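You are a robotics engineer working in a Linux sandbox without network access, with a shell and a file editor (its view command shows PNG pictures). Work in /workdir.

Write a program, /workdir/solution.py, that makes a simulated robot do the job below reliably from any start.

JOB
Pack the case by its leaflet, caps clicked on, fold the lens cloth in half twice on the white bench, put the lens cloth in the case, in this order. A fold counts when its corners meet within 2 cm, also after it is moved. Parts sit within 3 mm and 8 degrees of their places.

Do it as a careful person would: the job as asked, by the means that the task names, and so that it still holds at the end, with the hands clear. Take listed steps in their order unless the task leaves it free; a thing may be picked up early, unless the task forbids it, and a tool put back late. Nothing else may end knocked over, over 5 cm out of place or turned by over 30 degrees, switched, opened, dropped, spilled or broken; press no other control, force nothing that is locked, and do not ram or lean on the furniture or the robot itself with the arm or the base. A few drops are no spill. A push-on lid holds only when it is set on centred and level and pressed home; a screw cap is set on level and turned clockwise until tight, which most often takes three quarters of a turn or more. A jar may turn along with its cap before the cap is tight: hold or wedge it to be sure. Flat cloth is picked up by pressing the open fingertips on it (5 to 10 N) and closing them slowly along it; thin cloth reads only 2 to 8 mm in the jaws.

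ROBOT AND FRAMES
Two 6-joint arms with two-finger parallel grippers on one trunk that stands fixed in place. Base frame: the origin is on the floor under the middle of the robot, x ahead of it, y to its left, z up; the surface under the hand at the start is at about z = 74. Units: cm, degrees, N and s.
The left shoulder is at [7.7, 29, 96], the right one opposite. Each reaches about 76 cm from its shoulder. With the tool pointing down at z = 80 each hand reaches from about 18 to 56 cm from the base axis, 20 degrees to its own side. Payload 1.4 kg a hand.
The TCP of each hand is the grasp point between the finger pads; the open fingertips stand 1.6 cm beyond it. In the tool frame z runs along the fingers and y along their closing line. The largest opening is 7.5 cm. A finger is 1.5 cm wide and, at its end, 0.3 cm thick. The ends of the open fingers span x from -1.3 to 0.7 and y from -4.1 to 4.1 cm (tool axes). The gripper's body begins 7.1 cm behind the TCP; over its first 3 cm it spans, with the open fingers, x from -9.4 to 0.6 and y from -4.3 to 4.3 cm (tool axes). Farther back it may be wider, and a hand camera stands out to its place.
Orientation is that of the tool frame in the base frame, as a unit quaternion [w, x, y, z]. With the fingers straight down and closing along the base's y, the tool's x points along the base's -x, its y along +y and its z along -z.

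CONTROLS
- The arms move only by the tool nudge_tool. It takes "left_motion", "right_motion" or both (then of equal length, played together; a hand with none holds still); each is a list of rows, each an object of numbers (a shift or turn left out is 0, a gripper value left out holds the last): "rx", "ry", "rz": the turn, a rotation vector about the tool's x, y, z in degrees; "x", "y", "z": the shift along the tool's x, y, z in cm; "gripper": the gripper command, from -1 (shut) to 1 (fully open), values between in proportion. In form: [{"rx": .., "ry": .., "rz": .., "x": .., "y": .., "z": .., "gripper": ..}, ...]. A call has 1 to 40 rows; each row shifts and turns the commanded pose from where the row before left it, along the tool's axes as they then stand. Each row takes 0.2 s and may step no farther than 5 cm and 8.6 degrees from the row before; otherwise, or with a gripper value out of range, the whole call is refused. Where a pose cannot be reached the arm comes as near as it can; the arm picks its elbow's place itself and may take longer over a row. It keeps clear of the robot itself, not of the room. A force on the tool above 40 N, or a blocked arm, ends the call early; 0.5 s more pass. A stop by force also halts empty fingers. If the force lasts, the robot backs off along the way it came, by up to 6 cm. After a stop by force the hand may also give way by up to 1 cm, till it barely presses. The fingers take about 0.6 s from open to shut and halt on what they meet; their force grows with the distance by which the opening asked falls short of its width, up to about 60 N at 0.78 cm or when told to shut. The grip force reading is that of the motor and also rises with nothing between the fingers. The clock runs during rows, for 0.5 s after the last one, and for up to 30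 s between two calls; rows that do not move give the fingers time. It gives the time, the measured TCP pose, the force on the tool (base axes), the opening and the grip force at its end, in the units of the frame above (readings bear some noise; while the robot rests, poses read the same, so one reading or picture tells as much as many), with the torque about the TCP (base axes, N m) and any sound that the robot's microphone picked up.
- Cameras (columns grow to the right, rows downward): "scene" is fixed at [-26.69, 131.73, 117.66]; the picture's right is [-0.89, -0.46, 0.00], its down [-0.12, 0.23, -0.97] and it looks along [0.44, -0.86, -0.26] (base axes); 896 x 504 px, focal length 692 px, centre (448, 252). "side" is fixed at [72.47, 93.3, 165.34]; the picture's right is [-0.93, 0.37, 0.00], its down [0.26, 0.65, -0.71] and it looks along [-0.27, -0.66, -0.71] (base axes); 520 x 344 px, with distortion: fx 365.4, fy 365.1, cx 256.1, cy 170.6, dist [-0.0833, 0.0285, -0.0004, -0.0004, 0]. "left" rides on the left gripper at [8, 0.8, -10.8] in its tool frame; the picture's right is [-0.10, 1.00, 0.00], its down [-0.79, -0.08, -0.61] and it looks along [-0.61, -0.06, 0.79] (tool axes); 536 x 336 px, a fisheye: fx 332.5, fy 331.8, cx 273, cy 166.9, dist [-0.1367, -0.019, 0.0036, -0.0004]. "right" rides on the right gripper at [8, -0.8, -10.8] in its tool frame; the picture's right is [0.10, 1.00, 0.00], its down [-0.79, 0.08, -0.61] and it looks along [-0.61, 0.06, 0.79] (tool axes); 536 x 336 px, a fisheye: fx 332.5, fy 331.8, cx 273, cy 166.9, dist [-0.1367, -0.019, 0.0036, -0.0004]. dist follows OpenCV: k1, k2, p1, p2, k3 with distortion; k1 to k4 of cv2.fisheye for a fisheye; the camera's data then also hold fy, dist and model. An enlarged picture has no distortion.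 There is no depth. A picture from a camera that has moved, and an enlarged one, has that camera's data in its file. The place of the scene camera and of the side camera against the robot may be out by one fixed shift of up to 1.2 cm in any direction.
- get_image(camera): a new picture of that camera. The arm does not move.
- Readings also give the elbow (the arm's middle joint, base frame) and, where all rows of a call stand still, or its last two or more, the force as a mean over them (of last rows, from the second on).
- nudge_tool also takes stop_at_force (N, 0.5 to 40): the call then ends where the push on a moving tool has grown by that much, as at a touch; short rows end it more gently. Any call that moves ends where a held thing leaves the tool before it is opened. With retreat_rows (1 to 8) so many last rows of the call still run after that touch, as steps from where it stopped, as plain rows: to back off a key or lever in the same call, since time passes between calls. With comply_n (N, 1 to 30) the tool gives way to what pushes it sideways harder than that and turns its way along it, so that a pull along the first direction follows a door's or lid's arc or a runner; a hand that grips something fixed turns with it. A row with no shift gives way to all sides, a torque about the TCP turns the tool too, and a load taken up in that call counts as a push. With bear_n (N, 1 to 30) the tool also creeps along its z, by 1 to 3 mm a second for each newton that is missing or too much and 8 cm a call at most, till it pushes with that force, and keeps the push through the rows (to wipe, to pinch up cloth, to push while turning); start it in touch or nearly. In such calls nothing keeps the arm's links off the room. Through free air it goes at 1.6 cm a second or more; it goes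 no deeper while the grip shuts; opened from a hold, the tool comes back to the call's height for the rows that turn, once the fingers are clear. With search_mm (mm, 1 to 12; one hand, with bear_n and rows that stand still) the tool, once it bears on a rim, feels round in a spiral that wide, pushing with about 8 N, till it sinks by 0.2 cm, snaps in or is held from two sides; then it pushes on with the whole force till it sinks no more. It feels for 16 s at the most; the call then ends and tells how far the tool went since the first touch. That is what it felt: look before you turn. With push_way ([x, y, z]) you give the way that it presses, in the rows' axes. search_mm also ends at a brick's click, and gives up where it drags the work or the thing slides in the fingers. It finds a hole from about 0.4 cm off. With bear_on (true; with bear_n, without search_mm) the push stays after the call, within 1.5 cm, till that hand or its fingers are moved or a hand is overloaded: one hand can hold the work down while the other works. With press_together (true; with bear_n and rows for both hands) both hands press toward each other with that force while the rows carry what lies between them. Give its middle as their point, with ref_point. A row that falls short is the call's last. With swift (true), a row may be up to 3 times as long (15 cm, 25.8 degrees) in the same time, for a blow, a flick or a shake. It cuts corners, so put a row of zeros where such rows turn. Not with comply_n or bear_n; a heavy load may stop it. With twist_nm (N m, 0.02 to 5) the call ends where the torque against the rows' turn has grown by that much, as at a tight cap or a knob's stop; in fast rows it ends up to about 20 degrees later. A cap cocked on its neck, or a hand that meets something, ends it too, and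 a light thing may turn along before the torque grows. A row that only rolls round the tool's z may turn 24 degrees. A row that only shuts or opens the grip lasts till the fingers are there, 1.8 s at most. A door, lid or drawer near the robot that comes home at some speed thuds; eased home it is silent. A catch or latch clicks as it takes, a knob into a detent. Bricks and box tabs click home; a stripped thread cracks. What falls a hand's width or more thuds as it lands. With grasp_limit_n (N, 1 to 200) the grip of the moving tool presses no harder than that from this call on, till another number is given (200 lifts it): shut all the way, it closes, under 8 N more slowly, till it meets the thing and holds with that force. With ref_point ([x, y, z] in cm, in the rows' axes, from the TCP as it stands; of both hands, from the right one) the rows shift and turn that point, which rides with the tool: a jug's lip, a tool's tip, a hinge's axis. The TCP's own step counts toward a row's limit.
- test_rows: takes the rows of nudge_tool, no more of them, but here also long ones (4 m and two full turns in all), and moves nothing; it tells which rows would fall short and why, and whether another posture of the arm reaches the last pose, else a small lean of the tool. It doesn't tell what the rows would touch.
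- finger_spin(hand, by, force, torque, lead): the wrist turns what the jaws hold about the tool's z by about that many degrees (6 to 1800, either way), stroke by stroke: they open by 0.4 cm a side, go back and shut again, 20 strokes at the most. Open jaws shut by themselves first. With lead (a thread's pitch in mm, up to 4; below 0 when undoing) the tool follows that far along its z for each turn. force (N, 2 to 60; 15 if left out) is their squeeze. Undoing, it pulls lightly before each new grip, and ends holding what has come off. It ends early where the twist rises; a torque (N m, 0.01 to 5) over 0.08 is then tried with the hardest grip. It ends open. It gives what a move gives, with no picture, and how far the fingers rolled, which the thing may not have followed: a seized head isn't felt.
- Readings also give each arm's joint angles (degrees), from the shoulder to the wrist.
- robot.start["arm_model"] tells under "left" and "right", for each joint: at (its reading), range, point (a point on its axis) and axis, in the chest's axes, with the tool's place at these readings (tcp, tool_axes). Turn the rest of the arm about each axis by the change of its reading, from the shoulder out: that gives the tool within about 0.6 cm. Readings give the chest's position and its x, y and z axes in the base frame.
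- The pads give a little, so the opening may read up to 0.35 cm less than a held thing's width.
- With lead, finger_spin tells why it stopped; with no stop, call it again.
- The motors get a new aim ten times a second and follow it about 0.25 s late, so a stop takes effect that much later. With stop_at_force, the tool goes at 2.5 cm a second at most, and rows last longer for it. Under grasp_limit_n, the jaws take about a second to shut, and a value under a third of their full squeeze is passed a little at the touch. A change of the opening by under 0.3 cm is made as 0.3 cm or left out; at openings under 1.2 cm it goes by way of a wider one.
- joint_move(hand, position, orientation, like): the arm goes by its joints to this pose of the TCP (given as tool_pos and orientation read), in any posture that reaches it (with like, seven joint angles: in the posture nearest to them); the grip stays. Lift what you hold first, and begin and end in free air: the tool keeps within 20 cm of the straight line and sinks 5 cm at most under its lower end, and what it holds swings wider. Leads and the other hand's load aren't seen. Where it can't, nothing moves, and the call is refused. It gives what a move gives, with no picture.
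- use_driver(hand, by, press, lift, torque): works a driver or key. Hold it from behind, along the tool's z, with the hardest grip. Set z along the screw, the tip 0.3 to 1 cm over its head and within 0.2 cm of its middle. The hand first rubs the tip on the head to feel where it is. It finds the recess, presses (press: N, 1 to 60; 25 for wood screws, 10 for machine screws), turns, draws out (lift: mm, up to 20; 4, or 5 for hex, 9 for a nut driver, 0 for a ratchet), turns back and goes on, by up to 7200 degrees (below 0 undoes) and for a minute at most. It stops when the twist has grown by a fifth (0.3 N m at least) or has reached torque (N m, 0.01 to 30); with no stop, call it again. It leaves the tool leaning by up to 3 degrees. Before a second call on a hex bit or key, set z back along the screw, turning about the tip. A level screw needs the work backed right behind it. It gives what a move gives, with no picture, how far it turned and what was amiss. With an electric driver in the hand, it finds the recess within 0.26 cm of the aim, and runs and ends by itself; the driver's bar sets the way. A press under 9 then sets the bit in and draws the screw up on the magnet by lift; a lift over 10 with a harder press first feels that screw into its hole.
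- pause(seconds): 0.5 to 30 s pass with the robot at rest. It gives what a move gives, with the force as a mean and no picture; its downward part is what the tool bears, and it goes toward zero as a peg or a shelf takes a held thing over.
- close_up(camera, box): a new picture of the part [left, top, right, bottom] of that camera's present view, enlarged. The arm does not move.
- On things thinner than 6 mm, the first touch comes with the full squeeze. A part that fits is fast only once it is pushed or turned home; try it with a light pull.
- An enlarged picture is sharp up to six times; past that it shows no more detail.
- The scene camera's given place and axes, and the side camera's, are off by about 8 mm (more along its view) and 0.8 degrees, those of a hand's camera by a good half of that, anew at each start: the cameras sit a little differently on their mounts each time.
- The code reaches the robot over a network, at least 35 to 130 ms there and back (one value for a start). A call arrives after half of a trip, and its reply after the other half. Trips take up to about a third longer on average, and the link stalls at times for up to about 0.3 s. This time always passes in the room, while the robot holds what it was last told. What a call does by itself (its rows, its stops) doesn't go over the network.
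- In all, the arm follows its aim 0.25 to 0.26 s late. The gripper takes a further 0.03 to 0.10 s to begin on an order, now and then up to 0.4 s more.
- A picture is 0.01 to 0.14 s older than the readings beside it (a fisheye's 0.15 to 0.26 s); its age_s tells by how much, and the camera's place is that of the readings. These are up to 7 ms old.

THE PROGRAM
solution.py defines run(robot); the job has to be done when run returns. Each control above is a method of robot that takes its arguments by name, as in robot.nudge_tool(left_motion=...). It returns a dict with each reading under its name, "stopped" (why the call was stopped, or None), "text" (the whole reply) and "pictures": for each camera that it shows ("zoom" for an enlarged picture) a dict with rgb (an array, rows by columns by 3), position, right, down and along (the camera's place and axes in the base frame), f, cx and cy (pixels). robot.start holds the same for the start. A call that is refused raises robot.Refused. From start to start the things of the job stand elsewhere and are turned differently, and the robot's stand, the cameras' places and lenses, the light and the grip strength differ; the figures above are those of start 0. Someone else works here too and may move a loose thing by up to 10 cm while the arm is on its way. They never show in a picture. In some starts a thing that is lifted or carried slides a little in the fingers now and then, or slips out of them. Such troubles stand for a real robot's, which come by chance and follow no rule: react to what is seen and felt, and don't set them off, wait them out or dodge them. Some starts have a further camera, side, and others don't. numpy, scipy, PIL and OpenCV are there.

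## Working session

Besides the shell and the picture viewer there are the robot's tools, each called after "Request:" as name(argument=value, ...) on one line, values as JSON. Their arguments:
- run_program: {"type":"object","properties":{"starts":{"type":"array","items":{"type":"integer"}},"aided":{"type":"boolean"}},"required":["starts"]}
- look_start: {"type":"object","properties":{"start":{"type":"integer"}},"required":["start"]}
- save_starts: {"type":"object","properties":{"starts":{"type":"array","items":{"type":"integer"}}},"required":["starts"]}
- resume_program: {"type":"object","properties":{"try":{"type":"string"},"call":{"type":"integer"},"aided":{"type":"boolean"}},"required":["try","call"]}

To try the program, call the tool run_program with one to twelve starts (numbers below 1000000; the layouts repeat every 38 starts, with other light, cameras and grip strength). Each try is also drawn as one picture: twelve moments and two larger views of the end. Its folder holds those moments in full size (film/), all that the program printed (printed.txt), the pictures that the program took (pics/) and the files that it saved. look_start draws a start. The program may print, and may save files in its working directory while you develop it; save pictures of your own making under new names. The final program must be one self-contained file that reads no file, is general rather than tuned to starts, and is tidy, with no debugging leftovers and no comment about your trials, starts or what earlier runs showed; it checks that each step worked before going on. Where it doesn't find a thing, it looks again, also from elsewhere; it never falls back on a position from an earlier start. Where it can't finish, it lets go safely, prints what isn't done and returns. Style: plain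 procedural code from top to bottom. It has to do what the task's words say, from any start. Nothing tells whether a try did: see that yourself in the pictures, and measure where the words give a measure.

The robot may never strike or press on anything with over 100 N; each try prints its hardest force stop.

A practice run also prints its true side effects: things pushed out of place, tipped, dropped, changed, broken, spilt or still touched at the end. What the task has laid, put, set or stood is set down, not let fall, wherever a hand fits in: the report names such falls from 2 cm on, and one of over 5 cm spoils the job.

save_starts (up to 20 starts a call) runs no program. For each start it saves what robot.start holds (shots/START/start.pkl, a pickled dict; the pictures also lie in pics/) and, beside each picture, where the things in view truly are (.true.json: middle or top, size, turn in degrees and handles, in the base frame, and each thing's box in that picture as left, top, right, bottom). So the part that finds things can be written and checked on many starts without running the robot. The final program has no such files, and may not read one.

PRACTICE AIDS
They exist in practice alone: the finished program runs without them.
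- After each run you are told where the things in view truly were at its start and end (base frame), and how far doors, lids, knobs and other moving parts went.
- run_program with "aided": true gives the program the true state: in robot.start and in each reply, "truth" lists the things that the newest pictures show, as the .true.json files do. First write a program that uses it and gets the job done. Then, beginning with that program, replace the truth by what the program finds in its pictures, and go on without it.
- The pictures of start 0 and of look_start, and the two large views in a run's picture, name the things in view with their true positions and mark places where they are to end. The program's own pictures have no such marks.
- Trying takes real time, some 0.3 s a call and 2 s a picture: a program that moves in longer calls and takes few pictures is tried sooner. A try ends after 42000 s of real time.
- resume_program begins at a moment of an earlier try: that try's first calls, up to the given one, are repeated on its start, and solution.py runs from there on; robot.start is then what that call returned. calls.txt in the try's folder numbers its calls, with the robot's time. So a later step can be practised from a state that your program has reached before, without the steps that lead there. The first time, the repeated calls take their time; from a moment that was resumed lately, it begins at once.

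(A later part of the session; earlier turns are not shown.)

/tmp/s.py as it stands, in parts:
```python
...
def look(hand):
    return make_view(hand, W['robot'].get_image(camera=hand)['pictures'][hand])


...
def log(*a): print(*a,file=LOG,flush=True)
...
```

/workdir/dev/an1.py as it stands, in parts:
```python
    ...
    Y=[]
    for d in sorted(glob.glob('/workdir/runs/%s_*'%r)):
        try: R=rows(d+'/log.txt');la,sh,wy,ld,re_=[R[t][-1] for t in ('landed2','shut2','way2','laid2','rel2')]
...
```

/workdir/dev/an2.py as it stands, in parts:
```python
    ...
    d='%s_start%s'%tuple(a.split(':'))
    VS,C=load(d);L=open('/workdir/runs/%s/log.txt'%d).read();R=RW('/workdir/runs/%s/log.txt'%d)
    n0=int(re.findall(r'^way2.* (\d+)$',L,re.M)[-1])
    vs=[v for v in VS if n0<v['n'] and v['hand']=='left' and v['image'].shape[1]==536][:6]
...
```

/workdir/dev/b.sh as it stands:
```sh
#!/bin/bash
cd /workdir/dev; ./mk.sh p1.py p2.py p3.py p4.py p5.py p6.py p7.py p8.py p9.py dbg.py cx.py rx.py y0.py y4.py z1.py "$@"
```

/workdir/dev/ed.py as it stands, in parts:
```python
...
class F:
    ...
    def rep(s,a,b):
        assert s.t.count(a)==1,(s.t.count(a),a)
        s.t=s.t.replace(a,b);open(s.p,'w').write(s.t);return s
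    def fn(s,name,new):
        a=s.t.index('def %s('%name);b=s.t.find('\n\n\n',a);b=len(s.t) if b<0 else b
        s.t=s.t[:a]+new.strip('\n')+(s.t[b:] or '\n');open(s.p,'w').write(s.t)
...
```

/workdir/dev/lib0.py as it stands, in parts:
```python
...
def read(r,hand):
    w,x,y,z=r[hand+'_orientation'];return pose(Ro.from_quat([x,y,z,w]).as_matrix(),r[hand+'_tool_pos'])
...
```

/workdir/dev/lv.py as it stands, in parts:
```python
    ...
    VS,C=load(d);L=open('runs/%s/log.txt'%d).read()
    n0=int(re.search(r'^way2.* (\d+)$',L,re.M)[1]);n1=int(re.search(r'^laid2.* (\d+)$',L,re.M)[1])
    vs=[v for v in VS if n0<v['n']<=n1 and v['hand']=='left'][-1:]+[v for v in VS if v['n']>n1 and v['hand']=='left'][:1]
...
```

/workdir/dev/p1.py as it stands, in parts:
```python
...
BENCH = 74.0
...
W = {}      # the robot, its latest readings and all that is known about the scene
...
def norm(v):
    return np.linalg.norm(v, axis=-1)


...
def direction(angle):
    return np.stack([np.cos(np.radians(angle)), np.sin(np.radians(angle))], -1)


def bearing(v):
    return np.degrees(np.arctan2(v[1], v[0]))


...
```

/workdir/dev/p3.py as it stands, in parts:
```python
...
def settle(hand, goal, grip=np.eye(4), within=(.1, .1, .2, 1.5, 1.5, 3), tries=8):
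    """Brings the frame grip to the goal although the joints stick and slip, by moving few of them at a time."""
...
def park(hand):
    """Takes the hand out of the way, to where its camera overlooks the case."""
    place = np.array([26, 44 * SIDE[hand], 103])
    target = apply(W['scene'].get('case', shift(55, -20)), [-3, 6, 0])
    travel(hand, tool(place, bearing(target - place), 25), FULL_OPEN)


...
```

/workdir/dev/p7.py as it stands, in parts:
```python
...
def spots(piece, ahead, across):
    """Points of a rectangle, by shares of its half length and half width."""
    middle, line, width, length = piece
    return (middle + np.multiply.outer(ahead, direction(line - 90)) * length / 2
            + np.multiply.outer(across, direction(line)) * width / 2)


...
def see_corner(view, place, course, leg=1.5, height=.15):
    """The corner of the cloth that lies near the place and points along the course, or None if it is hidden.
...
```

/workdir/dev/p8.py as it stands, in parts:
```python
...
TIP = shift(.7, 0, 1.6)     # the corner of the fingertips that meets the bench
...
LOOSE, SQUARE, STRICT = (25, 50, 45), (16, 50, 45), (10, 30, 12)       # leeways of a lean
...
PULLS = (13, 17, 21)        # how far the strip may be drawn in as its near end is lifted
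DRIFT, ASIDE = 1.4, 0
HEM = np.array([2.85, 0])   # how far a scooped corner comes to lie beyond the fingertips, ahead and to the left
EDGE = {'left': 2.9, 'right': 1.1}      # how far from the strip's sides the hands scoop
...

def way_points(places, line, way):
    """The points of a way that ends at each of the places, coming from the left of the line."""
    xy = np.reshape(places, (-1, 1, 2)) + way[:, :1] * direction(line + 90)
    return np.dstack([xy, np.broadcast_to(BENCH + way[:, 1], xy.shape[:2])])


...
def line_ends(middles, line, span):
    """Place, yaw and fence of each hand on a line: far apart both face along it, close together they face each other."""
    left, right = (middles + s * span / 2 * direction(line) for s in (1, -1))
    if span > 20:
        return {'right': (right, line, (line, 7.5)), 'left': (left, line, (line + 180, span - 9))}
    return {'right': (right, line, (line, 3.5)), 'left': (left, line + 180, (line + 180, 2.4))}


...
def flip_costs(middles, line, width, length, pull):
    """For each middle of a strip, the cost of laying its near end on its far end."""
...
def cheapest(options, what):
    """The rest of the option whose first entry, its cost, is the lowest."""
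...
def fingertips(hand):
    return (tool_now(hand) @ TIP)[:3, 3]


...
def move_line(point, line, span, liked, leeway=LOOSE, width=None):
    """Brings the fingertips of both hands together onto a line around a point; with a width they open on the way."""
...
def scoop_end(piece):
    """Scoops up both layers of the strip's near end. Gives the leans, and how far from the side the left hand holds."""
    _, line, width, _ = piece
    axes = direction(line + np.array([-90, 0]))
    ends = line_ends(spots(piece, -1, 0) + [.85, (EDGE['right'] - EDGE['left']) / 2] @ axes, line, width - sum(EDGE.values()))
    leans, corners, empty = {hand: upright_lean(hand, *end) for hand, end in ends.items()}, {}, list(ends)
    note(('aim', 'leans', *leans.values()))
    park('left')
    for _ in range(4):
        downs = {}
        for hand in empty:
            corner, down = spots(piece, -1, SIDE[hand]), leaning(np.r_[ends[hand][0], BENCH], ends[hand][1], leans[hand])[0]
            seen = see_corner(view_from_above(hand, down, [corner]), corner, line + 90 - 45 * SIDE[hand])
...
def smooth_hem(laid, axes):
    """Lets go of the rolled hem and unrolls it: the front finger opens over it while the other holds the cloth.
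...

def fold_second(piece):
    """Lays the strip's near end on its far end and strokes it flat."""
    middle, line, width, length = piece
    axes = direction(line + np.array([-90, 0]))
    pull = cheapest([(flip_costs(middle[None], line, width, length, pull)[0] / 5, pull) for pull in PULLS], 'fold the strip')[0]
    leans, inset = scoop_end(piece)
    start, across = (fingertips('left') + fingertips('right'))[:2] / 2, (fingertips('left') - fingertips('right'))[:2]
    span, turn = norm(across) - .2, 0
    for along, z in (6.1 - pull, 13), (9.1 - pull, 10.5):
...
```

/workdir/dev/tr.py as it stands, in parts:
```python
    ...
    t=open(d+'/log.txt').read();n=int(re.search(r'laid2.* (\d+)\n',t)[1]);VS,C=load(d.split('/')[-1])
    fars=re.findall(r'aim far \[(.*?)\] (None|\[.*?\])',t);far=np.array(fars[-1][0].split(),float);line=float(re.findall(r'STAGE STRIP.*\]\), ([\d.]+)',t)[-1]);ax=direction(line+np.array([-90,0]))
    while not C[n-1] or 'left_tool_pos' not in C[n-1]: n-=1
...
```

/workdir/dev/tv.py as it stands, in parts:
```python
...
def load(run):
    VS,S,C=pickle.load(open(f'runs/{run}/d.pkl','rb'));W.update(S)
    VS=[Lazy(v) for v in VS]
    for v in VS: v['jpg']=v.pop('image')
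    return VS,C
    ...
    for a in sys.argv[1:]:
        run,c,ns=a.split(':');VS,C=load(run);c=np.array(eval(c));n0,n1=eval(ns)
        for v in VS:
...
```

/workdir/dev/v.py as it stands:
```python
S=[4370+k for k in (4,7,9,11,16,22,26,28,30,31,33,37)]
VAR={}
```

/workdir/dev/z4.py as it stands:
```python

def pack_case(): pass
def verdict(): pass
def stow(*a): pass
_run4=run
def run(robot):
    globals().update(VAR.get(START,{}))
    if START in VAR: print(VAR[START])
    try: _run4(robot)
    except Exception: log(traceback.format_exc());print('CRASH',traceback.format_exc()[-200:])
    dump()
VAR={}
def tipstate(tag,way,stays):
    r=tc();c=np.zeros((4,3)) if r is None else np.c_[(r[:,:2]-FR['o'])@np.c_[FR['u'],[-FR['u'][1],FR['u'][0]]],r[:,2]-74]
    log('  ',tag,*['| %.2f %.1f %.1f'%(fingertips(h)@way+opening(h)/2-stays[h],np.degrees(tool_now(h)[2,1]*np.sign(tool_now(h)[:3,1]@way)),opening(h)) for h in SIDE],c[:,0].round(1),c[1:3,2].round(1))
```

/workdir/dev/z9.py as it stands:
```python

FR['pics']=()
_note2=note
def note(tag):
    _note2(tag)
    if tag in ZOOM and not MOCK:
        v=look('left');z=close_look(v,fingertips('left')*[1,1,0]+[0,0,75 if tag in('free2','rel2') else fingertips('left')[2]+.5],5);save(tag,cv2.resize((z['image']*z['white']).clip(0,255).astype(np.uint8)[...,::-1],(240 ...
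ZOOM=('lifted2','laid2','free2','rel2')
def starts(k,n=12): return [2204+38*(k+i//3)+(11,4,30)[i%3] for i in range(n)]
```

View /workdir/v/a.png

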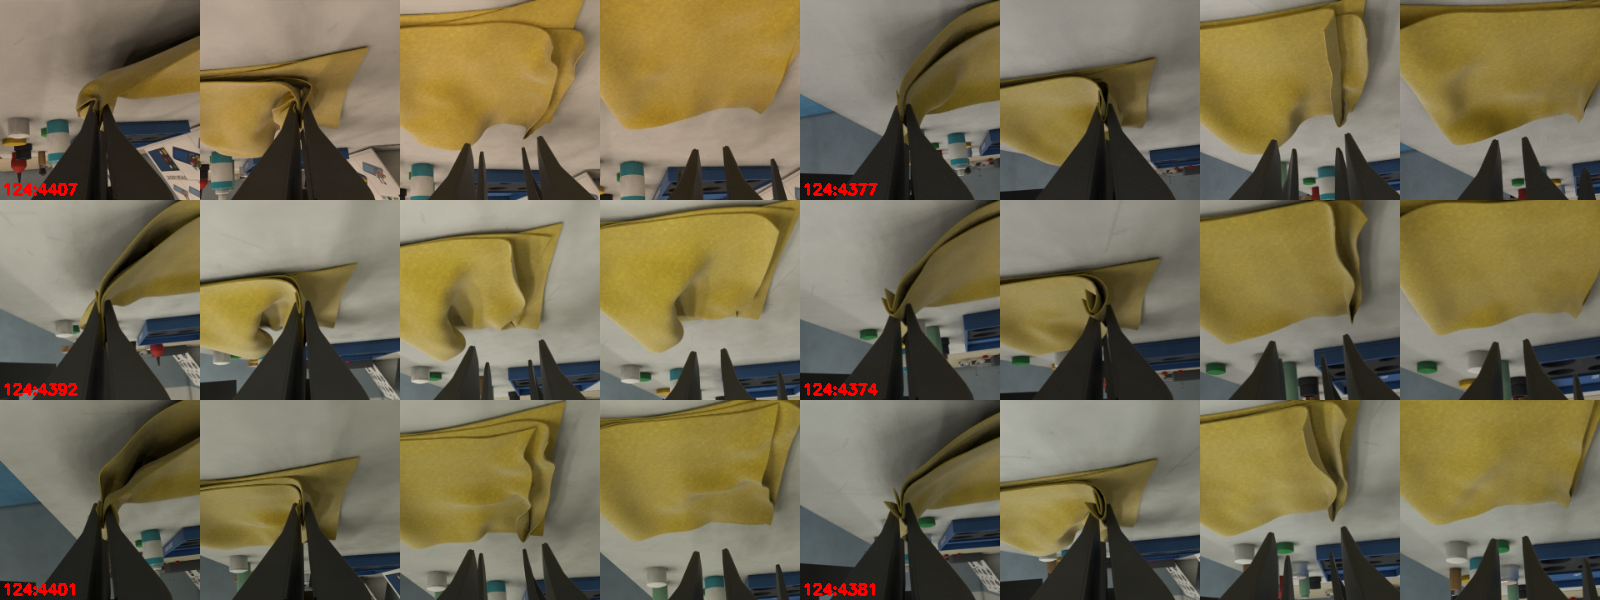

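```bash
cd /workdir/dev; cat > an3.py <<'E'
from tv import *
import re,glob
X=[]
for r in sys.argv[1:]:
  for d in sorted(glob.glob('runs/%s_*'%r)):
    VS,C=load(d[5:]);L=open(d+'/log.txt').read()
    n0=int(re.findall(r'^way2.* (\d+)$',L,re.M)[-1]);n1=int(re.findall(r'^laid2.* (\d+)$',L,re.M)[-1])
    st=eval(re.findall(r'STAGE STRIP.*?(\(array.*)',L)[-1].replace('array','np.array'));pk=eval(re.findall(r'STAGE PACKET.*?(\(array.*)',L)[-1].replace('array','np.array'))
    far=np.array(re.findall(r'aim far \[(.*?)\]',L)[-1].split(),float);line,width=st[1:3];axes=direction(line+np.array([-90,0]))
    o=[]
    for v in [v for v in VS if n0<=v['n']<=n1 and v['hand']=='right']:
        for h in (.3,1.2):
            c=see_corner(v,far-width*axes[1],line-135,height=h);o+=[np.nan]*2 if c is None else list(axes@(c-far)+[0,width])
    X.append(o+[width,pk[1]-line,(far-spots(st,1,1))@axes[1]]);print(d[-13:],np.array(X[-1]))
print(np.nanmean(X,0),np.nanstd(X,0))
E
python3 an3.py 121 123 124
```

```text
121_start4374 [ -1.45  -0.2   -1.6   -1.4   14.74 -10.07  -1.15]
121_start4377 [ 0.65  0.05  0.1  -1.6  14.83  1.09  2.05]
121_start4379 [ 0.85 -0.55  0.45 -1.8  13.75 -2.29  1.85]
121_start4381 [ 0.9  -0.45  0.25 -1.95 14.25 -2.6   1.06]
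121_start4386 [ 1.95 -0.55  1.45 -2.   13.67  1.99  2.95]
121_start4392 [ 2.3   0.2   1.55 -1.6  14.25 -3.01  2.6 ]
121_start4396 [-0.   -0.15 -0.3  -1.75 14.25 -3.81  0.76]
121_start4398 [-0.75  0.6  -1.   -1.2  14.61 -9.64  0.1 ]
121_start4400 [ 1.45 -0.25  1.   -1.65 14.58  1.09  2.3 ]
121_start4401 [ 0.6   0.1   0.15 -1.7  14.4  -1.86  0.66]
121_start4403 [ 0.2  -0.1   0.3  -1.55 14.36 -0.18  1.75]
121_start4407 [ 0.9   0.05  0.4  -1.65 14.52 -6.05  1.61]
123_start4374 [ 2.   -0.6   1.4  -2.2  13.91 -0.62  1.45]
123_start4377 [ 1.65  0.1   0.9  -1.9  14.93 -3.43  2.61]
123_start4379 [-0.95 -0.95 -1.1  -2.05 14.16 -0.59  0.  ]
123_start4381 [ 0.25 -0.45 -0.2  -1.7  14.15 -4.99  1.5 ]
123_start4386 [ 1.25 -0.4   0.9  -1.85 14.25  0.    2.54]
123_start4392 [ 0.6  -0.1   0.15 -1.8  14.41 -4.65  1.8 ]
123_start4396 [-0.65 -0.7  -0.85 -2.   14.17 -6.43  0.65]
123_start4398 [ 0.1  -0.2  -0.15 -2.   14.17 -6.57  2.15]
123_start4400 [-0.7  -0.05 -0.9  -1.4  14.96 -4.29  2.16]
123_start4401 [ 0.55  0.05  0.15 -1.95 14.25 -5.71  1.76]
123_start4403 [ 0.15  0.15  0.25 -1.25 14.41  0.56  0.24]
123_start4407 [ 0.3  -0.5  -0.15 -2.35 14.2  -6.1   2.11]
124_start4374 [ 0.8  -0.55  0.4  -2.   14.05 -3.58  1.41]
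124_start4377 [ 1.05 -1.4   0.15 -3.   13.83 -5.62  3.16]
124_start4379 [ 1.35 -1.15  0.9  -2.4  14.07 -2.64  2.11]
124_start4381 [ 0.25 -0.85 -0.25 -2.4  14.15 -0.47  1.9 ]
124_start4386 [ 1.45 -0.4   1.05 -1.9  14.17 -4.31  2.3 ]
124_start4392 [ 0.5  -1.   -0.1  -3.35 14.25 -1.4   2.91]
124_start4396 [-0.2   0.05 -0.5  -1.65 14.42 -2.18  0.01]
124_start4398 [-0.15  0.7  -0.45 -1.1  14.   -8.53  1.1 ]
124_start4400 [ 1.65  0.05  1.15 -1.45 14.65 -5.79  2.09]
124_start4401 [ 1.75 -0.15  1.3  -2.3  14.25  3.73  3.81]
124_start4403 [-0.55 -0.8  -0.7  -2.1  14.27 -2.44  1.59]
124_start4407 [ 2.55 -0.85   nan   nan 14.42 -4.04  4.2 ]
[ 0.63 -0.31  0.17 -1.88 14.3  -3.21  1.72] [0.95 0.46 0.78 0.45 0.3  3.15 1.09]
```

```bash
cd /workdir/dev; cp p8.py p8_v24.py; python3 - <<'E'
from ed import F
f=F('p8.py')
f.fn('fold_second','''
def see_far_end(far, line, width, pivot):
    """The loose corner at the far end of the half-lifted strip and that end's line; the strip swings about the pivot."""
    across = (width + 1.5) * direction(line)        # the bulge of the crease makes the strip look wider
    left, right = see_corner(look('left'), far, line - 45), see_corner(look('right'), far - across, line - 135, height=1.2)
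    note(('aim', 'far', far, line, left, right, None if right is None else right + across))
    if left is not None and right is not None:
        return left, line + np.clip(bearing(left - right) - line, -5, 5)
    seen = left if left is not None else far if right is None else right + across
    return seen, line + bearing(seen - pivot) - bearing(far - pivot)


def fold_second(piece):
    """Lays the strip's near end on its far end, coming straight along it so that the fold is square, and strokes it flat."""
    middle, line, width, length = piece
    pull = cheapest([(flip_costs(middle[None], line, width, length, pull)[0] / 5, pull) for pull in PULLS], 'fold the strip')[0]
    leans, inset = scoop_end(piece)
    start, across = (fingertips('left') + fingertips('right'))[:2] / 2, (fingertips('left') - fingertips('right'))[:2]
    span = norm(across) - .2
    for along, z in (6.1 - pull, 13), (9.1 - pull, 10.5):
        move_line(np.r_[start + along * direction(line - 90), BENCH + z], bearing(across), span, leans)
    note('way2')
    far, pivot = spots(piece, 1, 1) + [[-pull, DRIFT], [-pull - 20, DRIFT]] @ axes_of(line)
    for along, z in (-7, 7), (-5, 5), (-2.5, 2.7), (0, 1.8), (0, .8):
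        end = far + ([along, -inset - span / 2] - HEM) @ axes_of(line)
        poses = move_line(np.r_[end, BENCH + z], line, span, leans, STRICT)
        if z > 1:
            far, line = see_far_end(far, line, width, pivot)
    for hand, T in poses.items():
        settle(hand, T @ TIP, TIP, (.15, .15, .3, 4, 4, 8), 4)
    note(('aim', 'far', far, line, round(inset, 1)))
    note('laid2')
    smooth_hem(poses, axes_of(line))
    note('rel2')
    park('right')
    W['active'] = 'left'
    return far - [length / 4, width / 2] @ axes_of(line), line, width, length / 2
''')
f.rep("    axes = direction(line + np.array([-90, 0]))\n    ends = line_ends(","    axes = axes_of(line)\n    ends = line_ends(")
f.rep("def way_points(",'''def axes_of(line):
    """The directions ahead and to the left, for a line that runs from right to left."""
    return direction(line + np.array([-90, 0]))


def way_points(''')
f.rep("DRIFT, ASIDE = 1.4, 0\nHEM = np.array([2.85, 0])   #","DRIFT = 1.5                 # how far its far end tends to stray to the left meanwhile\nHEM = np.array([2.7, -.2])  #")
E
./b.sh z4.py z9.py v.py; timeout 550 python3 mock.py 11 | tail -5
```

```text
MOCK 11 done 96 calls 235 s sim 46 s real
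```

Request:
run_program(starts=[4450,4453,4455,4457,4462,4468,4472,4474,4476,4477,4479,4407], aided=true)

```text
start 4450: the program ran to its end; ended at 330 s after 180 calls; force stops 0; side effects: none; picture: runs/125_start4450/film.png
truly, at the start (base frame, cm): polish tin middle [31.2, -34.3, 75.6], turned -82.0 degrees; eye loupe middle [37.9, -22.4, 75.8], turned -93.0 degrees; lens brush middle [37.7, -28.2, 77.8], turned 51.0 degrees; dust blower middle [34.0, -43.2, 78.6], turned 106.0 degrees; swab tube middle [38.0, -8.8, 77.5], turned -84.0 degrees; lens cleaner middle [29.7, -26.4, 78.1], turned -116.0 degrees; cleaner cap middle [36.3, -3.0, 75.3], turned 171.0 degrees; swab cap middle [28.4, -4.0, 74.7], turned -64.0 degrees; polish cap middle [29.4, -19.3, 74.6], turned -78.0 degrees; lens cloth middle [47.6, 25.7, 74.0], its own corners [[33.2, 40.5, 74.1], [32.8, 12.4, 74.1], [61.1, 11.4, 74.1], [61.6, 39.5, 74.1]], 100% lying open; white bench top [59.0, -1.5, 74.0], turned -90.0 degrees; case top [53.0, -25.9, 74.5], turned -90.0 degrees; blue case middle [53.0, -19.5, 75.2], turned -90.0 degrees
truly, at the end (base frame, cm): polish tin middle [31.2, -34.3, 75.6], turned -82.0 degrees; eye loupe middle [37.9, -22.4, 75.8], turned -93.0 degrees; lens brush middle [37.7, -28.2, 77.8], turned 51.0 degrees; dust blower middle [34.0, -43.2, 78.6], turned 106.0 degrees; swab tube middle [38.0, -8.8, 77.5], turned -84.0 degrees; lens cleaner middle [29.7, -26.4, 78.1], turned -116.0 degrees; cleaner cap middle [36.3, -3.0, 75.3], turned 171.0 degrees; swab cap middle [28.4, -4.0, 74.7], turned -64.0 degrees; polish cap middle [29.4, -19.3, 74.6], turned -78.0 degrees; lens cloth middle [44.3, 17.4, 74.4], its own corners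 [[52.7, 21.8, 74.2], [52.7, 22.5, 75.1], [52.0, 22.8, 75.4], [51.9, 21.3, 74.1]], 28% lying open; white bench top [59.0, -1.5, 74.0], turned -90.0 degrees; case top [53.0, -25.9, 74.5], turned -90.0 degrees; lamp hood middle [47.5, 78.0, 76.8], turned -90.0 degrees
fold 1 gap 0.3 -0.1 shear -0.6 -0.4 rel2 2.0/1.5

start 4453: the program ran to its end; ended at 324 s after 174 calls; force stops 0; side effects: none; picture: runs/125_start4453/film.png
truly, at the start (base frame, cm): polish tin middle [43.4, -37.6, 75.6], turned 42.0 degrees; eye loupe middle [34.4, -46.5, 75.8], turned 152.0 degrees; lens brush middle [44.0, -51.9, 77.8], turned -9.0 degrees; dust blower middle [35.2, -36.9, 78.6], turned -162.0 degrees; swab tube middle [35.6, -5.1, 77.5], turned -11.0 degrees; lens cleaner middle [41.9, -13.5, 78.1], turned -81.0 degrees; cleaner cap middle [32.6, -11.4, 75.3], turned 15.0 degrees; swab cap middle [36.3, -22.2, 74.7], turned -86.0 degrees; polish cap middle [42.9, -28.5, 74.6], turned -90.0 degrees; lens cloth middle [51.3, 12.5, 74.0], its own corners [[39.1, 29.1, 74.1], [34.8, 1.3, 74.1], [62.7, -3.5, 74.1], [67.0, 24.3, 74.1]], 100% lying open; white bench top [64.0, -11.5, 74.0], turned -90.0 degrees; case top [58.0, -35.9, 74.5], turned -90.0 degrees; blue case middle [58.0, -29.5, 75.2], turned -90.0 degrees
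truly, at the end (base frame, cm): polish tin middle [43.4, -37.6, 75.6], turned 42.0 degrees; eye loupe middle [34.4, -46.5, 75.8], turned 152.0 degrees; lens brush middle [44.0, -51.9, 77.8], turned -9.0 degrees; dust blower middle [35.2, -36.9, 78.6], turned -162.0 degrees; swab tube middle [35.6, -5.1, 77.5], turned -11.0 degrees; lens cleaner middle [41.9, -13.5, 78.1], turned -81.0 degrees; cleaner cap middle [32.6, -11.4, 75.3], turned 15.0 degrees; swab cap middle [36.3, -22.2, 74.7], turned -86.0 degrees; polish cap middle [42.9, -28.5, 74.6], turned -90.0 degrees; lens cloth middle [40.8, 22.1, 74.4], its own corners [[48.8, 28.0, 74.1], [47.7, 29.2, 75.2], [46.0, 29.5, 75.0], [48.1, 26.7, 74.1]], 30% lying open; white bench top [64.0, -11.5, 74.0], turned -90.0 degrees; case top [58.0, -35.9, 74.5], turned -90.0 degrees; spot lens middle [42.5, 71.5, 74.5], turned -90.0 degrees; lamp hood middle [52.5, 68.0, 76.8], turned -90.0 degrees
fold 1 gap 0.7 -0.3 shear -0.8 -0.7 rel2 3.6/3.5

start 4455: the program ran to its end; ended at 411 s after 211 calls; force stops 0; side effects: none; picture: runs/125_start4455/film.png
truly, at the start (base frame, cm): polish tin middle [53.3, -41.5, 75.6], turned -95.0 degrees; eye loupe middle [44.3, -42.1, 75.8], turned -132.0 degrees; lens brush middle [38.7, -37.8, 77.8], turned -90.0 degrees; dust blower middle [41.2, -32.2, 78.6], turned -104.0 degrees; swab tube middle [43.7, -1.0, 77.5], turned 175.0 degrees; lens cleaner middle [43.8, -10.0, 78.1], turned -67.0 degrees; cleaner cap middle [37.1, -3.0, 75.3], turned 165.0 degrees; swab cap middle [37.5, -13.6, 74.7], turned -15.0 degrees; polish cap middle [40.8, -20.0, 74.6], turned -3.0 degrees; lens cloth middle [46.6, 22.4, 74.0], its own corners [[30.4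, 35.2, 74.1], [33.7, 7.2, 74.1], [61.9, 10.1, 74.1], [58.6, 38.0, 74.1]], 100% lying open; white bench top [64.0, -1.5, 74.0], turned -90.0 degrees; case top [58.0, -25.9, 74.5], turned -90.0 degrees; blue case middle [58.0, -19.5, 75.2], turned -90.0 degrees
truly, at the end (base frame, cm): polish tin middle [53.3, -41.5, 75.6], turned -95.0 degrees; eye loupe middle [44.3, -42.1, 75.8], turned -132.0 degrees; lens brush middle [38.7, -37.8, 77.8], turned -90.0 degrees; dust blower middle [41.2, -32.2, 78.6], turned -104.0 degrees; swab tube middle [43.7, -1.0, 77.5], turned 175.0 degrees; lens cleaner middle [43.8, -10.0, 78.1], turned -67.0 degrees; cleaner cap middle [37.1, -3.0, 75.3], turned 165.0 degrees; swab cap middle [37.5, -13.6, 74.7], turned -15.0 degrees; polish cap middle [40.8, -20.0, 74.6], turned -3.0 degrees; lens cloth middle [42.3, 12.0, 74.4], its own corners [[49.9, 17.9, 74.2], [49.8, 17.7, 75.0], [49.2, 18.1, 75.4], [49.4, 17.7, 74.1]], 27% lying open; white bench top [64.0, -1.5, 74.0], turned -90.0 degrees; case top [58.0, -25.9, 74.5], turned -90.0 degrees
fold 1 gap 0.0 -0.1 shear -0.4 -0.4 rel2 1.4/0.7

start 4457: the program ran to its end; ended at 311 s after 160 calls; force stops 0; side effects: none; picture: runs/125_start4457/film.png
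truly, at the start (base frame, cm): polish tin middle [38.0, -22.0, 75.6], turned -149.0 degrees; eye loupe middle [39.4, -46.9, 75.8], turned -65.0 degrees; lens brush middle [28.4, -19.5, 77.8], turned 173.0 degrees; dust blower middle [30.0, -39.6, 78.6], turned -156.0 degrees; swab tube middle [38.0, -32.6, 77.5], turned -173.0 degrees; lens cleaner middle [34.2, -14.1, 78.1], turned 105.0 degrees; cleaner cap middle [33.0, -5.1, 75.3], turned 153.0 degrees; swab cap middle [38.8, -6.2, 74.7], turned -56.0 degrees; polish cap middle [29.2, -28.3, 74.6], turned 79.0 degrees; lens cloth middle [51.2, 20.3, 74.0], its own corners [[39.4, 37.3, 74.1], [34.4, 9.7, 74.1], [62.2, 4.1, 74.1], [67.3, 31.7, 74.1]], 100% lying open; white bench top [59.0, -6.5, 74.0], turned -90.0 degrees; case top [53.0, -30.9, 74.5], turned -90.0 degrees; blue case middle [53.0, -24.5, 75.2], turned -90.0 degrees
truly, at the end (base frame, cm): polish tin middle [38.0, -22.0, 75.6], turned -149.0 degrees; eye loupe middle [39.4, -46.9, 75.8], turned -65.0 degrees; lens brush middle [28.4, -19.5, 77.8], turned 173.0 degrees; dust blower middle [30.0, -39.6, 78.6], turned -156.0 degrees; swab tube middle [38.0, -32.6, 77.5], turned -173.0 degrees; lens cleaner middle [34.2, -14.1, 78.1], turned 105.0 degrees; cleaner cap middle [33.0, -5.1, 75.3], turned 153.0 degrees; swab cap middle [38.8, -6.2, 74.7], turned -56.0 degrees; polish cap middle [29.2, -28.3, 74.6], turned 79.0 degrees; lens cloth middle [41.1, 13.8, 74.4], its own corners [[47.9, 20.3, 74.2], [47.7, 20.7, 75.2], [47.1, 20.9, 75.4], [47.3, 20.2, 74.1]], 28% lying open; white bench top [59.0, -6.5, 74.0], turned -90.0 degrees; case top [53.0, -30.9, 74.5], turned -90.0 degrees; lamp hood middle [47.5, 73.0, 76.8], turned -90.0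 degrees; spot lens middle [37.5, 76.5, 74.5], turned -90.0 degrees
fold 1 gap 0.1 -0.1 shear -0.5 -0.5 rel2 1.6/1.0

start 4462: the program ran to its end; ended at 339 s after 166 calls; force stops 0; side effects: none; picture: runs/125_start4462/film.png
truly, at the start (base frame, cm): polish tin middle [29.6, -48.2, 75.6], turned -25.0 degrees; eye loupe middle [34.9, -38.5, 75.8], turned -33.0 degrees; lens brush middle [37.1, -10.3, 77.8], turned -92.0 degrees; dust blower middle [47.9, -50.8, 78.6], turned 155.0 degrees; swab tube middle [39.2, -18.5, 77.5], turned -17.0 degrees; lens cleaner middle [38.2, -27.8, 78.1], turned 75.0 degrees; cleaner cap middle [28.9, -7.1, 75.3], turned 17.0 degrees; swab cap middle [32.0, -21.4, 74.7], turned -118.0 degrees; polish cap middle [30.3, -27.8, 74.6], turned 95.0 degrees; lens cloth middle [44.5, 19.3, 74.0], its own corners [[28.4, 32.2, 74.1], [31.5, 4.2, 74.1], [59.7, 6.9, 74.1], [56.6, 34.8, 74.1]], 100% lying open; white bench top [59.0, -6.5, 74.0], turned -90.0 degrees; case top [53.0, -30.9, 74.5], turned -90.0 degrees; blue case middle [53.0, -24.5, 75.2], turned -90.0 degrees
truly, at the end (base frame, cm): polish tin middle [29.6, -48.2, 75.6], turned -25.0 degrees; eye loupe middle [34.9, -38.5, 75.8], turned -33.0 degrees; lens brush middle [37.1, -10.3, 77.8], turned -92.0 degrees; dust blower middle [47.9, -50.8, 78.6], turned 155.0 degrees; swab tube middle [39.2, -18.5, 77.5], turned -17.0 degrees; lens cleaner middle [38.2, -27.8, 78.1], turned 75.0 degrees; cleaner cap middle [28.9, -7.1, 75.3], turned 17.0 degrees; swab cap middle [32.0, -21.4, 74.7], turned -118.0 degrees; polish cap middle [30.3, -27.8, 74.6], turned 95.0 degrees; lens cloth middle [41.5, 16.4, 74.4], its own corners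 [[48.3, 23.5, 74.2], [48.4, 23.1, 75.1], [47.8, 23.2, 75.3], [47.7, 23.1, 74.1]], 27% lying open; white bench top [59.0, -6.5, 74.0], turned -90.0 degrees; case top [53.0, -30.9, 74.5], turned -90.0 degrees; lamp hood middle [47.5, 73.0, 76.8], turned -90.0 degrees; spot lens middle [37.5, 76.5, 74.5], turned -90.0 degrees
fold 1 gap 0.3 -0.2 shear -0.4 -0.4 rel2 1.2/0.7

start 4468: the program ran to its end; ended at 314 s after 165 calls; force stops 0; side effects: none; picture: runs/125_start4468/film.png
truly, at the start (base frame, cm): polish tin middle [49.0, -54.1, 75.6], turned -162.0 degrees; eye loupe middle [41.4, -50.0, 75.8], turned 3.0 degrees; lens brush middle [36.5, -15.7, 77.8], turned -137.0 degrees; dust blower middle [50.1, -47.1, 78.6], turned 0.0 degrees; swab tube middle [35.7, -32.0, 77.5], turned -96.0 degrees; lens cleaner middle [36.0, -7.7, 78.1], turned 35.0 degrees; cleaner cap middle [29.1, -2.5, 75.3], turned 54.0 degrees; swab cap middle [29.4, -8.0, 74.7], turned -114.0 degrees; polish cap middle [28.9, -26.9, 74.6], turned -93.0 degrees; lens cloth middle [45.4, 16.6, 74.0], its own corners [[27.5, 26.9, 74.1], [34.8, -0.2, 74.1], [62.3, 6.6, 74.1], [55.1, 33.8, 74.1]], 100% lying open; white bench top [59.0, -6.5, 74.0], turned -90.0 degrees; case top [53.0, -30.9, 74.5], turned -90.0 degrees; blue case middle [53.0, -24.5, 75.2], turned -90.0 degrees
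truly, at the end (base frame, cm): polish tin middle [49.0, -54.1, 75.6], turned -162.0 degrees; eye loupe middle [41.4, -50.0, 75.8], turned 3.0 degrees; lens brush middle [36.5, -15.7, 77.8], turned -137.0 degrees; dust blower middle [50.1, -47.1, 78.6], turned 0.0 degrees; swab tube middle [35.7, -32.0, 77.5], turned -96.0 degrees; lens cleaner middle [36.0, -7.7, 78.1], turned 35.0 degrees; cleaner cap middle [29.1, -2.5, 75.3], turned 54.0 degrees; swab cap middle [29.4, -8.0, 74.7], turned -114.0 degrees; polish cap middle [28.9, -26.9, 74.6], turned -93.0 degrees; lens cloth middle [41.8, 20.7, 74.4], its own corners [[50.4, 26.3, 74.2], [49.9, 26.0, 75.2], [48.7, 26.0, 74.8], [49.1, 25.7, 74.1]], 27% lying open; white bench top [59.0, -6.5, 74.0], turned -90.0 degrees; case top [53.0, -30.9, 74.5], turned -90.0 degrees; lamp hood middle [47.5, 73.0, 76.8], turned -90.0 degrees; spot lens middle [37.5, 76.5, 74.5], turned -90.0 degrees
fold 1 gap -0.3 0.0 shear -0.7 -0.7 rel2 1.8/1.7

start 4472: the program ran to its end; ended at 336 s after 158 calls; force stops 0; side effects: none; picture: runs/125_start4472/film.png
truly, at the start (base frame, cm): polish tin middle [24.5, -43.8, 75.6], turned -166.0 degrees; eye loupe middle [31.7, -46.7, 75.8], turned -68.0 degrees; lens brush middle [36.9, -8.7, 77.8], turned 71.0 degrees; dust blower middle [27.4, -25.4, 78.6], turned -96.0 degrees; swab tube middle [21.1, -27.7, 77.5], turned 174.0 degrees; lens cleaner middle [30.7, -11.7, 78.1], turned -71.0 degrees; cleaner cap middle [26.6, -4.8, 75.3], turned -125.0 degrees; swab cap middle [34.0, -21.5, 74.7], turned 68.0 degrees; polish cap middle [30.3, -33.4, 74.6], turned 87.0 degrees; lens cloth middle [45.2, 15.0, 74.0], its own corners [[28.1, 26.5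, 74.1], [33.5, -1.1, 74.1], [61.4, 3.9, 74.1], [56.0, 31.5, 74.1]], 100% lying open; white bench top [54.0, -11.5, 74.0], turned -90.0 degrees; case top [48.0, -35.9, 74.5], turned -90.0 degrees; blue case middle [48.0, -29.5, 75.2], turned -90.0 degrees
truly, at the end (base frame, cm): polish tin middle [24.5, -43.8, 75.6], turned -166.0 degrees; eye loupe middle [31.7, -46.7, 75.8], turned -68.0 degrees; lens brush middle [36.9, -8.7, 77.8], turned 71.0 degrees; dust blower middle [27.4, -25.4, 78.6], turned -96.0 degrees; swab tube middle [21.1, -27.7, 77.5], turned 174.0 degrees; lens cleaner middle [30.7, -11.7, 78.1], turned -71.0 degrees; cleaner cap middle [26.6, -4.8, 75.3], turned -125.0 degrees; swab cap middle [34.0, -21.5, 74.7], turned 68.0 degrees; polish cap middle [30.3, -33.4, 74.6], turned 87.0 degrees; lens cloth middle [43.7, 17.0, 74.4], its own corners [[50.5, 23.3, 74.2], [51.6, 22.8, 74.3], [50.9, 22.9, 75.2], [49.9, 23.0, 74.1]], 28% lying open; white bench top [54.0, -11.5, 74.0], turned -90.0 degrees; case top [48.0, -35.9, 74.5], turned -90.0 degrees; lamp hood middle [42.5, 68.0, 76.8], turned -90.0 degrees; spot lens middle [32.5, 71.5, 74.5], turned -90.0 degrees; blue case middle [48.0, -29.5, 75.2], turned -90.0 degrees; lamp hood middle [52.5, 68.0, 76.8], turned -90.0 degrees
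fold 1 gap -0.3 -0.1 shear -0.7 -0.6 rel2 1.7/1.7

start 4474: the program ran to its end; ended at 303 s after 161 calls; force stops 0; side effects: none; picture: runs/125_start4474/film.png
truly, at the start (base frame, cm): polish tin middle [31.9, -49.0, 75.6], turned 156.0 degrees; eye loupe middle [27.2, -8.5, 75.8], turned -173.0 degrees; lens brush middle [28.0, -39.9, 77.8], turned 86.0 degrees; dust blower middle [27.3, -31.8, 78.6], turned -60.0 degrees; swab tube middle [22.6, -0.5, 77.5], turned 57.0 degrees; lens cleaner middle [34.0, -23.5, 78.1], turned -11.0 degrees; cleaner cap middle [20.8, -12.0, 75.3], turned 12.0 degrees; swab cap middle [34.5, -6.0, 74.7], turned -114.0 degrees; polish cap middle [25.0, -22.5, 74.6], turned -104.0 degrees; lens cloth middle [37.3, 14.9, 74.0], its own corners [[20.5, 26.9, 74.1], [25.1, -0.9, 74.1], [53.2, 3.3, 74.1], [48.6, 31.1, 74.1]], 100% lying open; white bench top [54.0, -6.5, 74.0], turned -90.0 degrees; case top [48.0, -30.9, 74.5], turned -90.0 degrees; blue case middle [48.0, -24.5, 75.2], turned -90.0 degrees
truly, at the end (base frame, cm): polish tin middle [31.9, -49.0, 75.6], turned 156.0 degrees; eye loupe middle [27.2, -8.5, 75.8], turned -173.0 degrees; lens brush middle [28.0, -39.9, 77.8], turned 86.0 degrees; dust blower middle [27.3, -31.8, 78.6], turned -60.0 degrees; swab tube middle [22.6, -0.5, 77.5], turned 57.0 degrees; lens cleaner middle [34.0, -23.5, 78.1], turned -11.0 degrees; cleaner cap middle [20.8, -12.0, 75.3], turned 12.0 degrees; swab cap middle [34.5, -6.0, 74.7], turned -114.0 degrees; polish cap middle [25.0, -22.5, 74.6], turned -104.0 degrees; lens cloth middle [37.3, 11.6, 74.4], its own corners [[41.9, 19.8, 74.2], [42.4, 20.0, 75.0], [41.6, 19.8, 75.4], [41.7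, 19.2, 74.1]], 28% lying open; white bench top [54.0, -6.5, 74.0], turned -90.0 degrees; case top [48.0, -30.9, 74.5], turned -90.0 degrees; lamp hood middle [42.5, 73.0, 76.8], turned -90.0 degrees; spot lens middle [32.5, 76.5, 74.5], turned -90.0 degrees; blue case middle [48.0, -24.5, 75.2], turned -90.0 degrees; lamp hood middle [52.5, 73.0, 76.8], turned -90.0 degrees
fold 1 gap 0.5 -0.0 shear -0.5 -0.4 rel2 1.4/1.1

start 4476: the program ran to its end; ended at 319 s after 167 calls; force stops 0; side effects: none; picture: runs/125_start4476/film.png
truly, at the start (base frame, cm): polish tin middle [40.2, -47.1, 75.6], turned -83.0 degrees; eye loupe middle [38.0, -30.1, 75.8], turned 155.0 degrees; lens brush middle [36.6, -22.4, 77.8], turned -58.0 degrees; dust blower middle [31.2, -43.0, 78.6], turned -77.0 degrees; swab tube middle [24.5, -21.0, 77.5], turned 141.0 degrees; lens cleaner middle [35.8, -13.5, 78.1], turned 143.0 degrees; cleaner cap middle [41.7, -3.5, 75.3], turned -29.0 degrees; swab cap middle [30.8, -3.3, 74.7], turned 1.0 degrees; polish cap middle [30.8, -22.9, 74.6], turned -96.0 degrees; lens cloth middle [46.5, 15.8, 74.0], its own corners [[27.8, 24.5, 74.1], [37.6, -1.7, 74.1], [64.3, 7.4, 74.1], [54.6, 33.8, 74.1]], 100% lying open; white bench top [59.0, -6.5, 74.0], turned -90.0 degrees; case top [53.0, -30.9, 74.5], turned -90.0 degrees; blue case middle [53.0, -24.5, 75.2], turned -90.0 degrees
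truly, at the end (base frame, cm): polish tin middle [40.2, -47.1, 75.6], turned -83.0 degrees; eye loupe middle [38.0, -30.1, 75.8], turned 155.0 degrees; lens brush middle [36.6, -22.4, 77.8], turned -58.0 degrees; dust blower middle [31.2, -43.0, 78.6], turned -77.0 degrees; swab tube middle [24.5, -21.0, 77.5], turned 141.0 degrees; lens cleaner middle [35.8, -13.5, 78.1], turned 143.0 degrees; cleaner cap middle [41.7, -3.5, 75.3], turned -29.0 degrees; swab cap middle [30.8, -3.3, 74.7], turned 1.0 degrees; polish cap middle [30.8, -22.9, 74.6], turned -96.0 degrees; lens cloth middle [42.7, 18.5, 74.4], its own corners [[48.1, 25.7, 74.2], [48.2, 26.3, 74.8], [47.7, 26.4, 74.6], [47.9, 25.4, 74.1]], 26% lying open; white bench top [59.0, -6.5, 74.0], turned -90.0 degrees; case top [53.0, -30.9, 74.5], turned -90.0 degrees; lamp hood middle [47.5, 73.0, 76.8], turned -90.0 degrees; spot lens middle [37.5, 76.5, 74.5], turned -90.0 degrees
fold 1 gap 0.2 -0.3 shear -0.1 -0.2 rel2 1.2/1.0

start 4477: the program ran to its end; ended at 413 s after 215 calls; force stops 0; side effects: none; picture: runs/125_start4477/film.png
truly, at the start (base frame, cm): polish tin middle [51.3, -58.2, 75.6], turned 174.0 degrees; eye loupe middle [38.6, -42.1, 75.8], turned 130.0 degrees; lens brush middle [39.8, -29.0, 77.8], turned 91.0 degrees; dust blower middle [46.3, -45.0, 78.6], turned 27.0 degrees; swab tube middle [38.0, -14.0, 77.5], turned -73.0 degrees; lens cleaner middle [47.5, -13.6, 78.1], turned 67.0 degrees; cleaner cap middle [39.0, -5.4, 75.3], turned 16.0 degrees; swab cap middle [46.6, -23.0, 74.7], turned 4.0 degrees; polish cap middle [37.8, -34.8, 74.6], turned -165.0 degrees; lens cloth middle [61.0, 10.7, 74.0], its own corners [[45.4, 24.2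, 74.1], [47.4, -3.8, 74.1], [75.7, -2.4, 74.1], [73.8, 25.7, 74.1]], 100% lying open; white bench top [69.0, -11.5, 74.0], turned -90.0 degrees; case top [63.0, -35.9, 74.5], turned -90.0 degrees; blue case middle [63.0, -29.5, 75.2], turned -90.0 degrees
truly, at the end (base frame, cm): polish tin middle [51.3, -58.2, 75.6], turned 174.0 degrees; eye loupe middle [38.6, -42.1, 75.8], turned 130.0 degrees; lens brush middle [39.8, -29.0, 77.8], turned 91.0 degrees; dust blower middle [46.3, -45.0, 78.6], turned 27.0 degrees; swab tube middle [38.0, -14.0, 77.5], turned -73.0 degrees; lens cleaner middle [47.5, -13.6, 78.1], turned 67.0 degrees; cleaner cap middle [39.0, -5.4, 75.3], turned 16.0 degrees; swab cap middle [46.6, -23.0, 74.7], turned 4.0 degrees; polish cap middle [37.8, -34.8, 74.6], turned -165.0 degrees; lens cloth middle [47.4, 14.6, 74.4], its own corners [[55.4, 20.6, 74.2], [55.5, 19.6, 75.1], [54.5, 19.9, 74.4], [55.1, 19.4, 74.1]], 27% lying open; white bench top [69.0, -11.5, 74.0], turned -90.0 degrees; case top [63.0, -35.9, 74.5], turned -90.0 degrees; spot lens middle [47.5, 71.5, 74.5], turned -90.0 degrees; lamp hood middle [57.5, 68.0, 76.8], turned -90.0 degrees
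fold 1 gap 1.1 -0.1 shear 0.1 0.3 rel2 1.3/1.2

start 4479: the program ran to its end; ended at 341 s after 179 calls; force stops 0; side effects: none; picture: runs/125_start4479/film.png
truly, at the start (base frame, cm): polish tin middle [53.5, -48.6, 75.6], turned -31.0 degrees; eye loupe middle [34.9, -36.9, 75.8], turned 24.0 degrees; lens brush middle [44.1, -18.2, 77.8], turned -146.0 degrees; dust blower middle [42.5, -24.7, 78.6], turned -19.0 degrees; swab tube middle [43.8, -45.5, 77.5], turned 70.0 degrees; lens cleaner middle [44.2, -5.4, 78.1], turned 149.0 degrees; cleaner cap middle [39.0, -12.3, 75.3], turned -94.0 degrees; swab cap middle [32.2, -6.5, 74.7], turned 108.0 degrees; polish cap middle [35.4, -26.6, 74.6], turned -93.0 degrees; lens cloth middle [48.3, 18.5, 74.0], its own corners [[30.3, 28.5, 74.1], [38.0, 1.5, 74.1], [65.4, 8.8, 74.1], [57.7, 35.8, 74.1]], 100% lying open; white bench top [64.0, -6.5, 74.0], turned -90.0 degrees; case top [58.0, -30.9, 74.5], turned -90.0 degrees; blue case middle [58.0, -24.5, 75.2], turned -90.0 degrees
truly, at the end (base frame, cm): polish tin middle [53.5, -48.6, 75.6], turned -31.0 degrees; eye loupe middle [34.9, -36.9, 75.8], turned 24.0 degrees; lens brush middle [44.1, -18.2, 77.8], turned -146.0 degrees; dust blower middle [42.5, -24.7, 78.6], turned -19.0 degrees; swab tube middle [43.8, -45.5, 77.5], turned 70.0 degrees; lens cleaner middle [44.2, -5.4, 78.1], turned 149.0 degrees; cleaner cap middle [39.0, -12.3, 75.3], turned -94.0 degrees; swab cap middle [32.2, -6.5, 74.7], turned 108.0 degrees; polish cap middle [35.4, -26.6, 74.6], turned -93.0 degrees; lens cloth middle [43.5, 12.8, 74.4], its own corners [[50.4, 19.0, 74.2], [50.5, 19.3, 74.9], [50.3, 19.4, 75.2], [50.1, 18.7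, 74.1]], 27% lying open; white bench top [64.0, -6.5, 74.0], turned -90.0 degrees; case top [58.0, -30.9, 74.5], turned -90.0 degrees; spot lens middle [42.5, 76.5, 74.5], turned -90.0 degrees; lamp hood middle [52.5, 73.0, 76.8], turned -90.0 degrees
fold 1 gap 0.2 -0.1 shear -0.2 -0.2 rel2 1.3/0.7

start 4407: the program ran to its end; ended at 355 s after 181 calls; force stops 0; side effects: none; picture: runs/125_start4407/film.png
truly, at the start (base frame, cm): polish tin middle [39.8, -46.5, 75.6], turned 29.0 degrees; eye loupe middle [27.1, -30.8, 75.8], turned 98.0 degrees; lens brush middle [32.3, -48.7, 77.8], turned 157.0 degrees; dust blower middle [25.4, -47.4, 78.6], turned -102.0 degrees; swab tube middle [34.0, -21.8, 77.5], turned -12.0 degrees; lens cleaner middle [32.8, -6.8, 78.1], turned 87.0 degrees; cleaner cap middle [27.2, -4.9, 75.3], turned 129.0 degrees; swab cap middle [31.9, -12.5, 74.7], turned 155.0 degrees; polish cap middle [25.6, -22.6, 74.6], turned -92.0 degrees; lens cloth middle [40.9, 20.4, 74.0], its own corners [[30.1, 38.1, 74.1], [23.5, 10.7, 74.1], [51.0, 3.6, 74.1], [57.5, 31.0, 74.1]], 100% lying open; white bench top [54.0, -6.5, 74.0], turned -90.0 degrees; case top [48.0, -30.9, 74.5], turned -90.0 degrees; blue case middle [48.0, -24.5, 75.2], turned -90.0 degrees
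truly, at the end (base frame, cm): polish tin middle [39.8, -46.5, 75.6], turned 29.0 degrees; eye loupe middle [27.1, -30.8, 75.8], turned 98.0 degrees; lens brush middle [32.3, -48.7, 77.8], turned 157.0 degrees; dust blower middle [25.4, -47.4, 78.6], turned -102.0 degrees; swab tube middle [34.0, -21.8, 77.5], turned -12.0 degrees; lens cleaner middle [32.8, -6.8, 78.1], turned 87.0 degrees; cleaner cap middle [27.2, -4.9, 75.3], turned 129.0 degrees; swab cap middle [31.9, -12.5, 74.7], turned 155.0 degrees; polish cap middle [25.6, -22.6, 74.6], turned -92.0 degrees; lens cloth middle [38.3, 15.5, 74.4], its own corners [[43.3, 24.1, 74.2], [43.1, 24.1, 75.1], [42.2, 24.0, 75.3], [42.6, 23.1, 74.1]], 27% lying open; white bench top [54.0, -6.5, 74.0], turned -90.0 degrees; case top [48.0, -30.9, 74.5], turned -90.0 degrees; lamp hood middle [42.5, 73.0, 76.8], turned -90.0 degrees; spot lens middle [32.5, 76.5, 74.5], turned -90.0 degrees; blue case middle [48.0, -24.5, 75.2], turned -90.0 degrees; lamp hood middle [52.5, 73.0, 76.8], turned -90.0 degrees
fold 1 gap 0.5 -0.0 shear -0.3 -0.3 rel2 1.6/1.2
```

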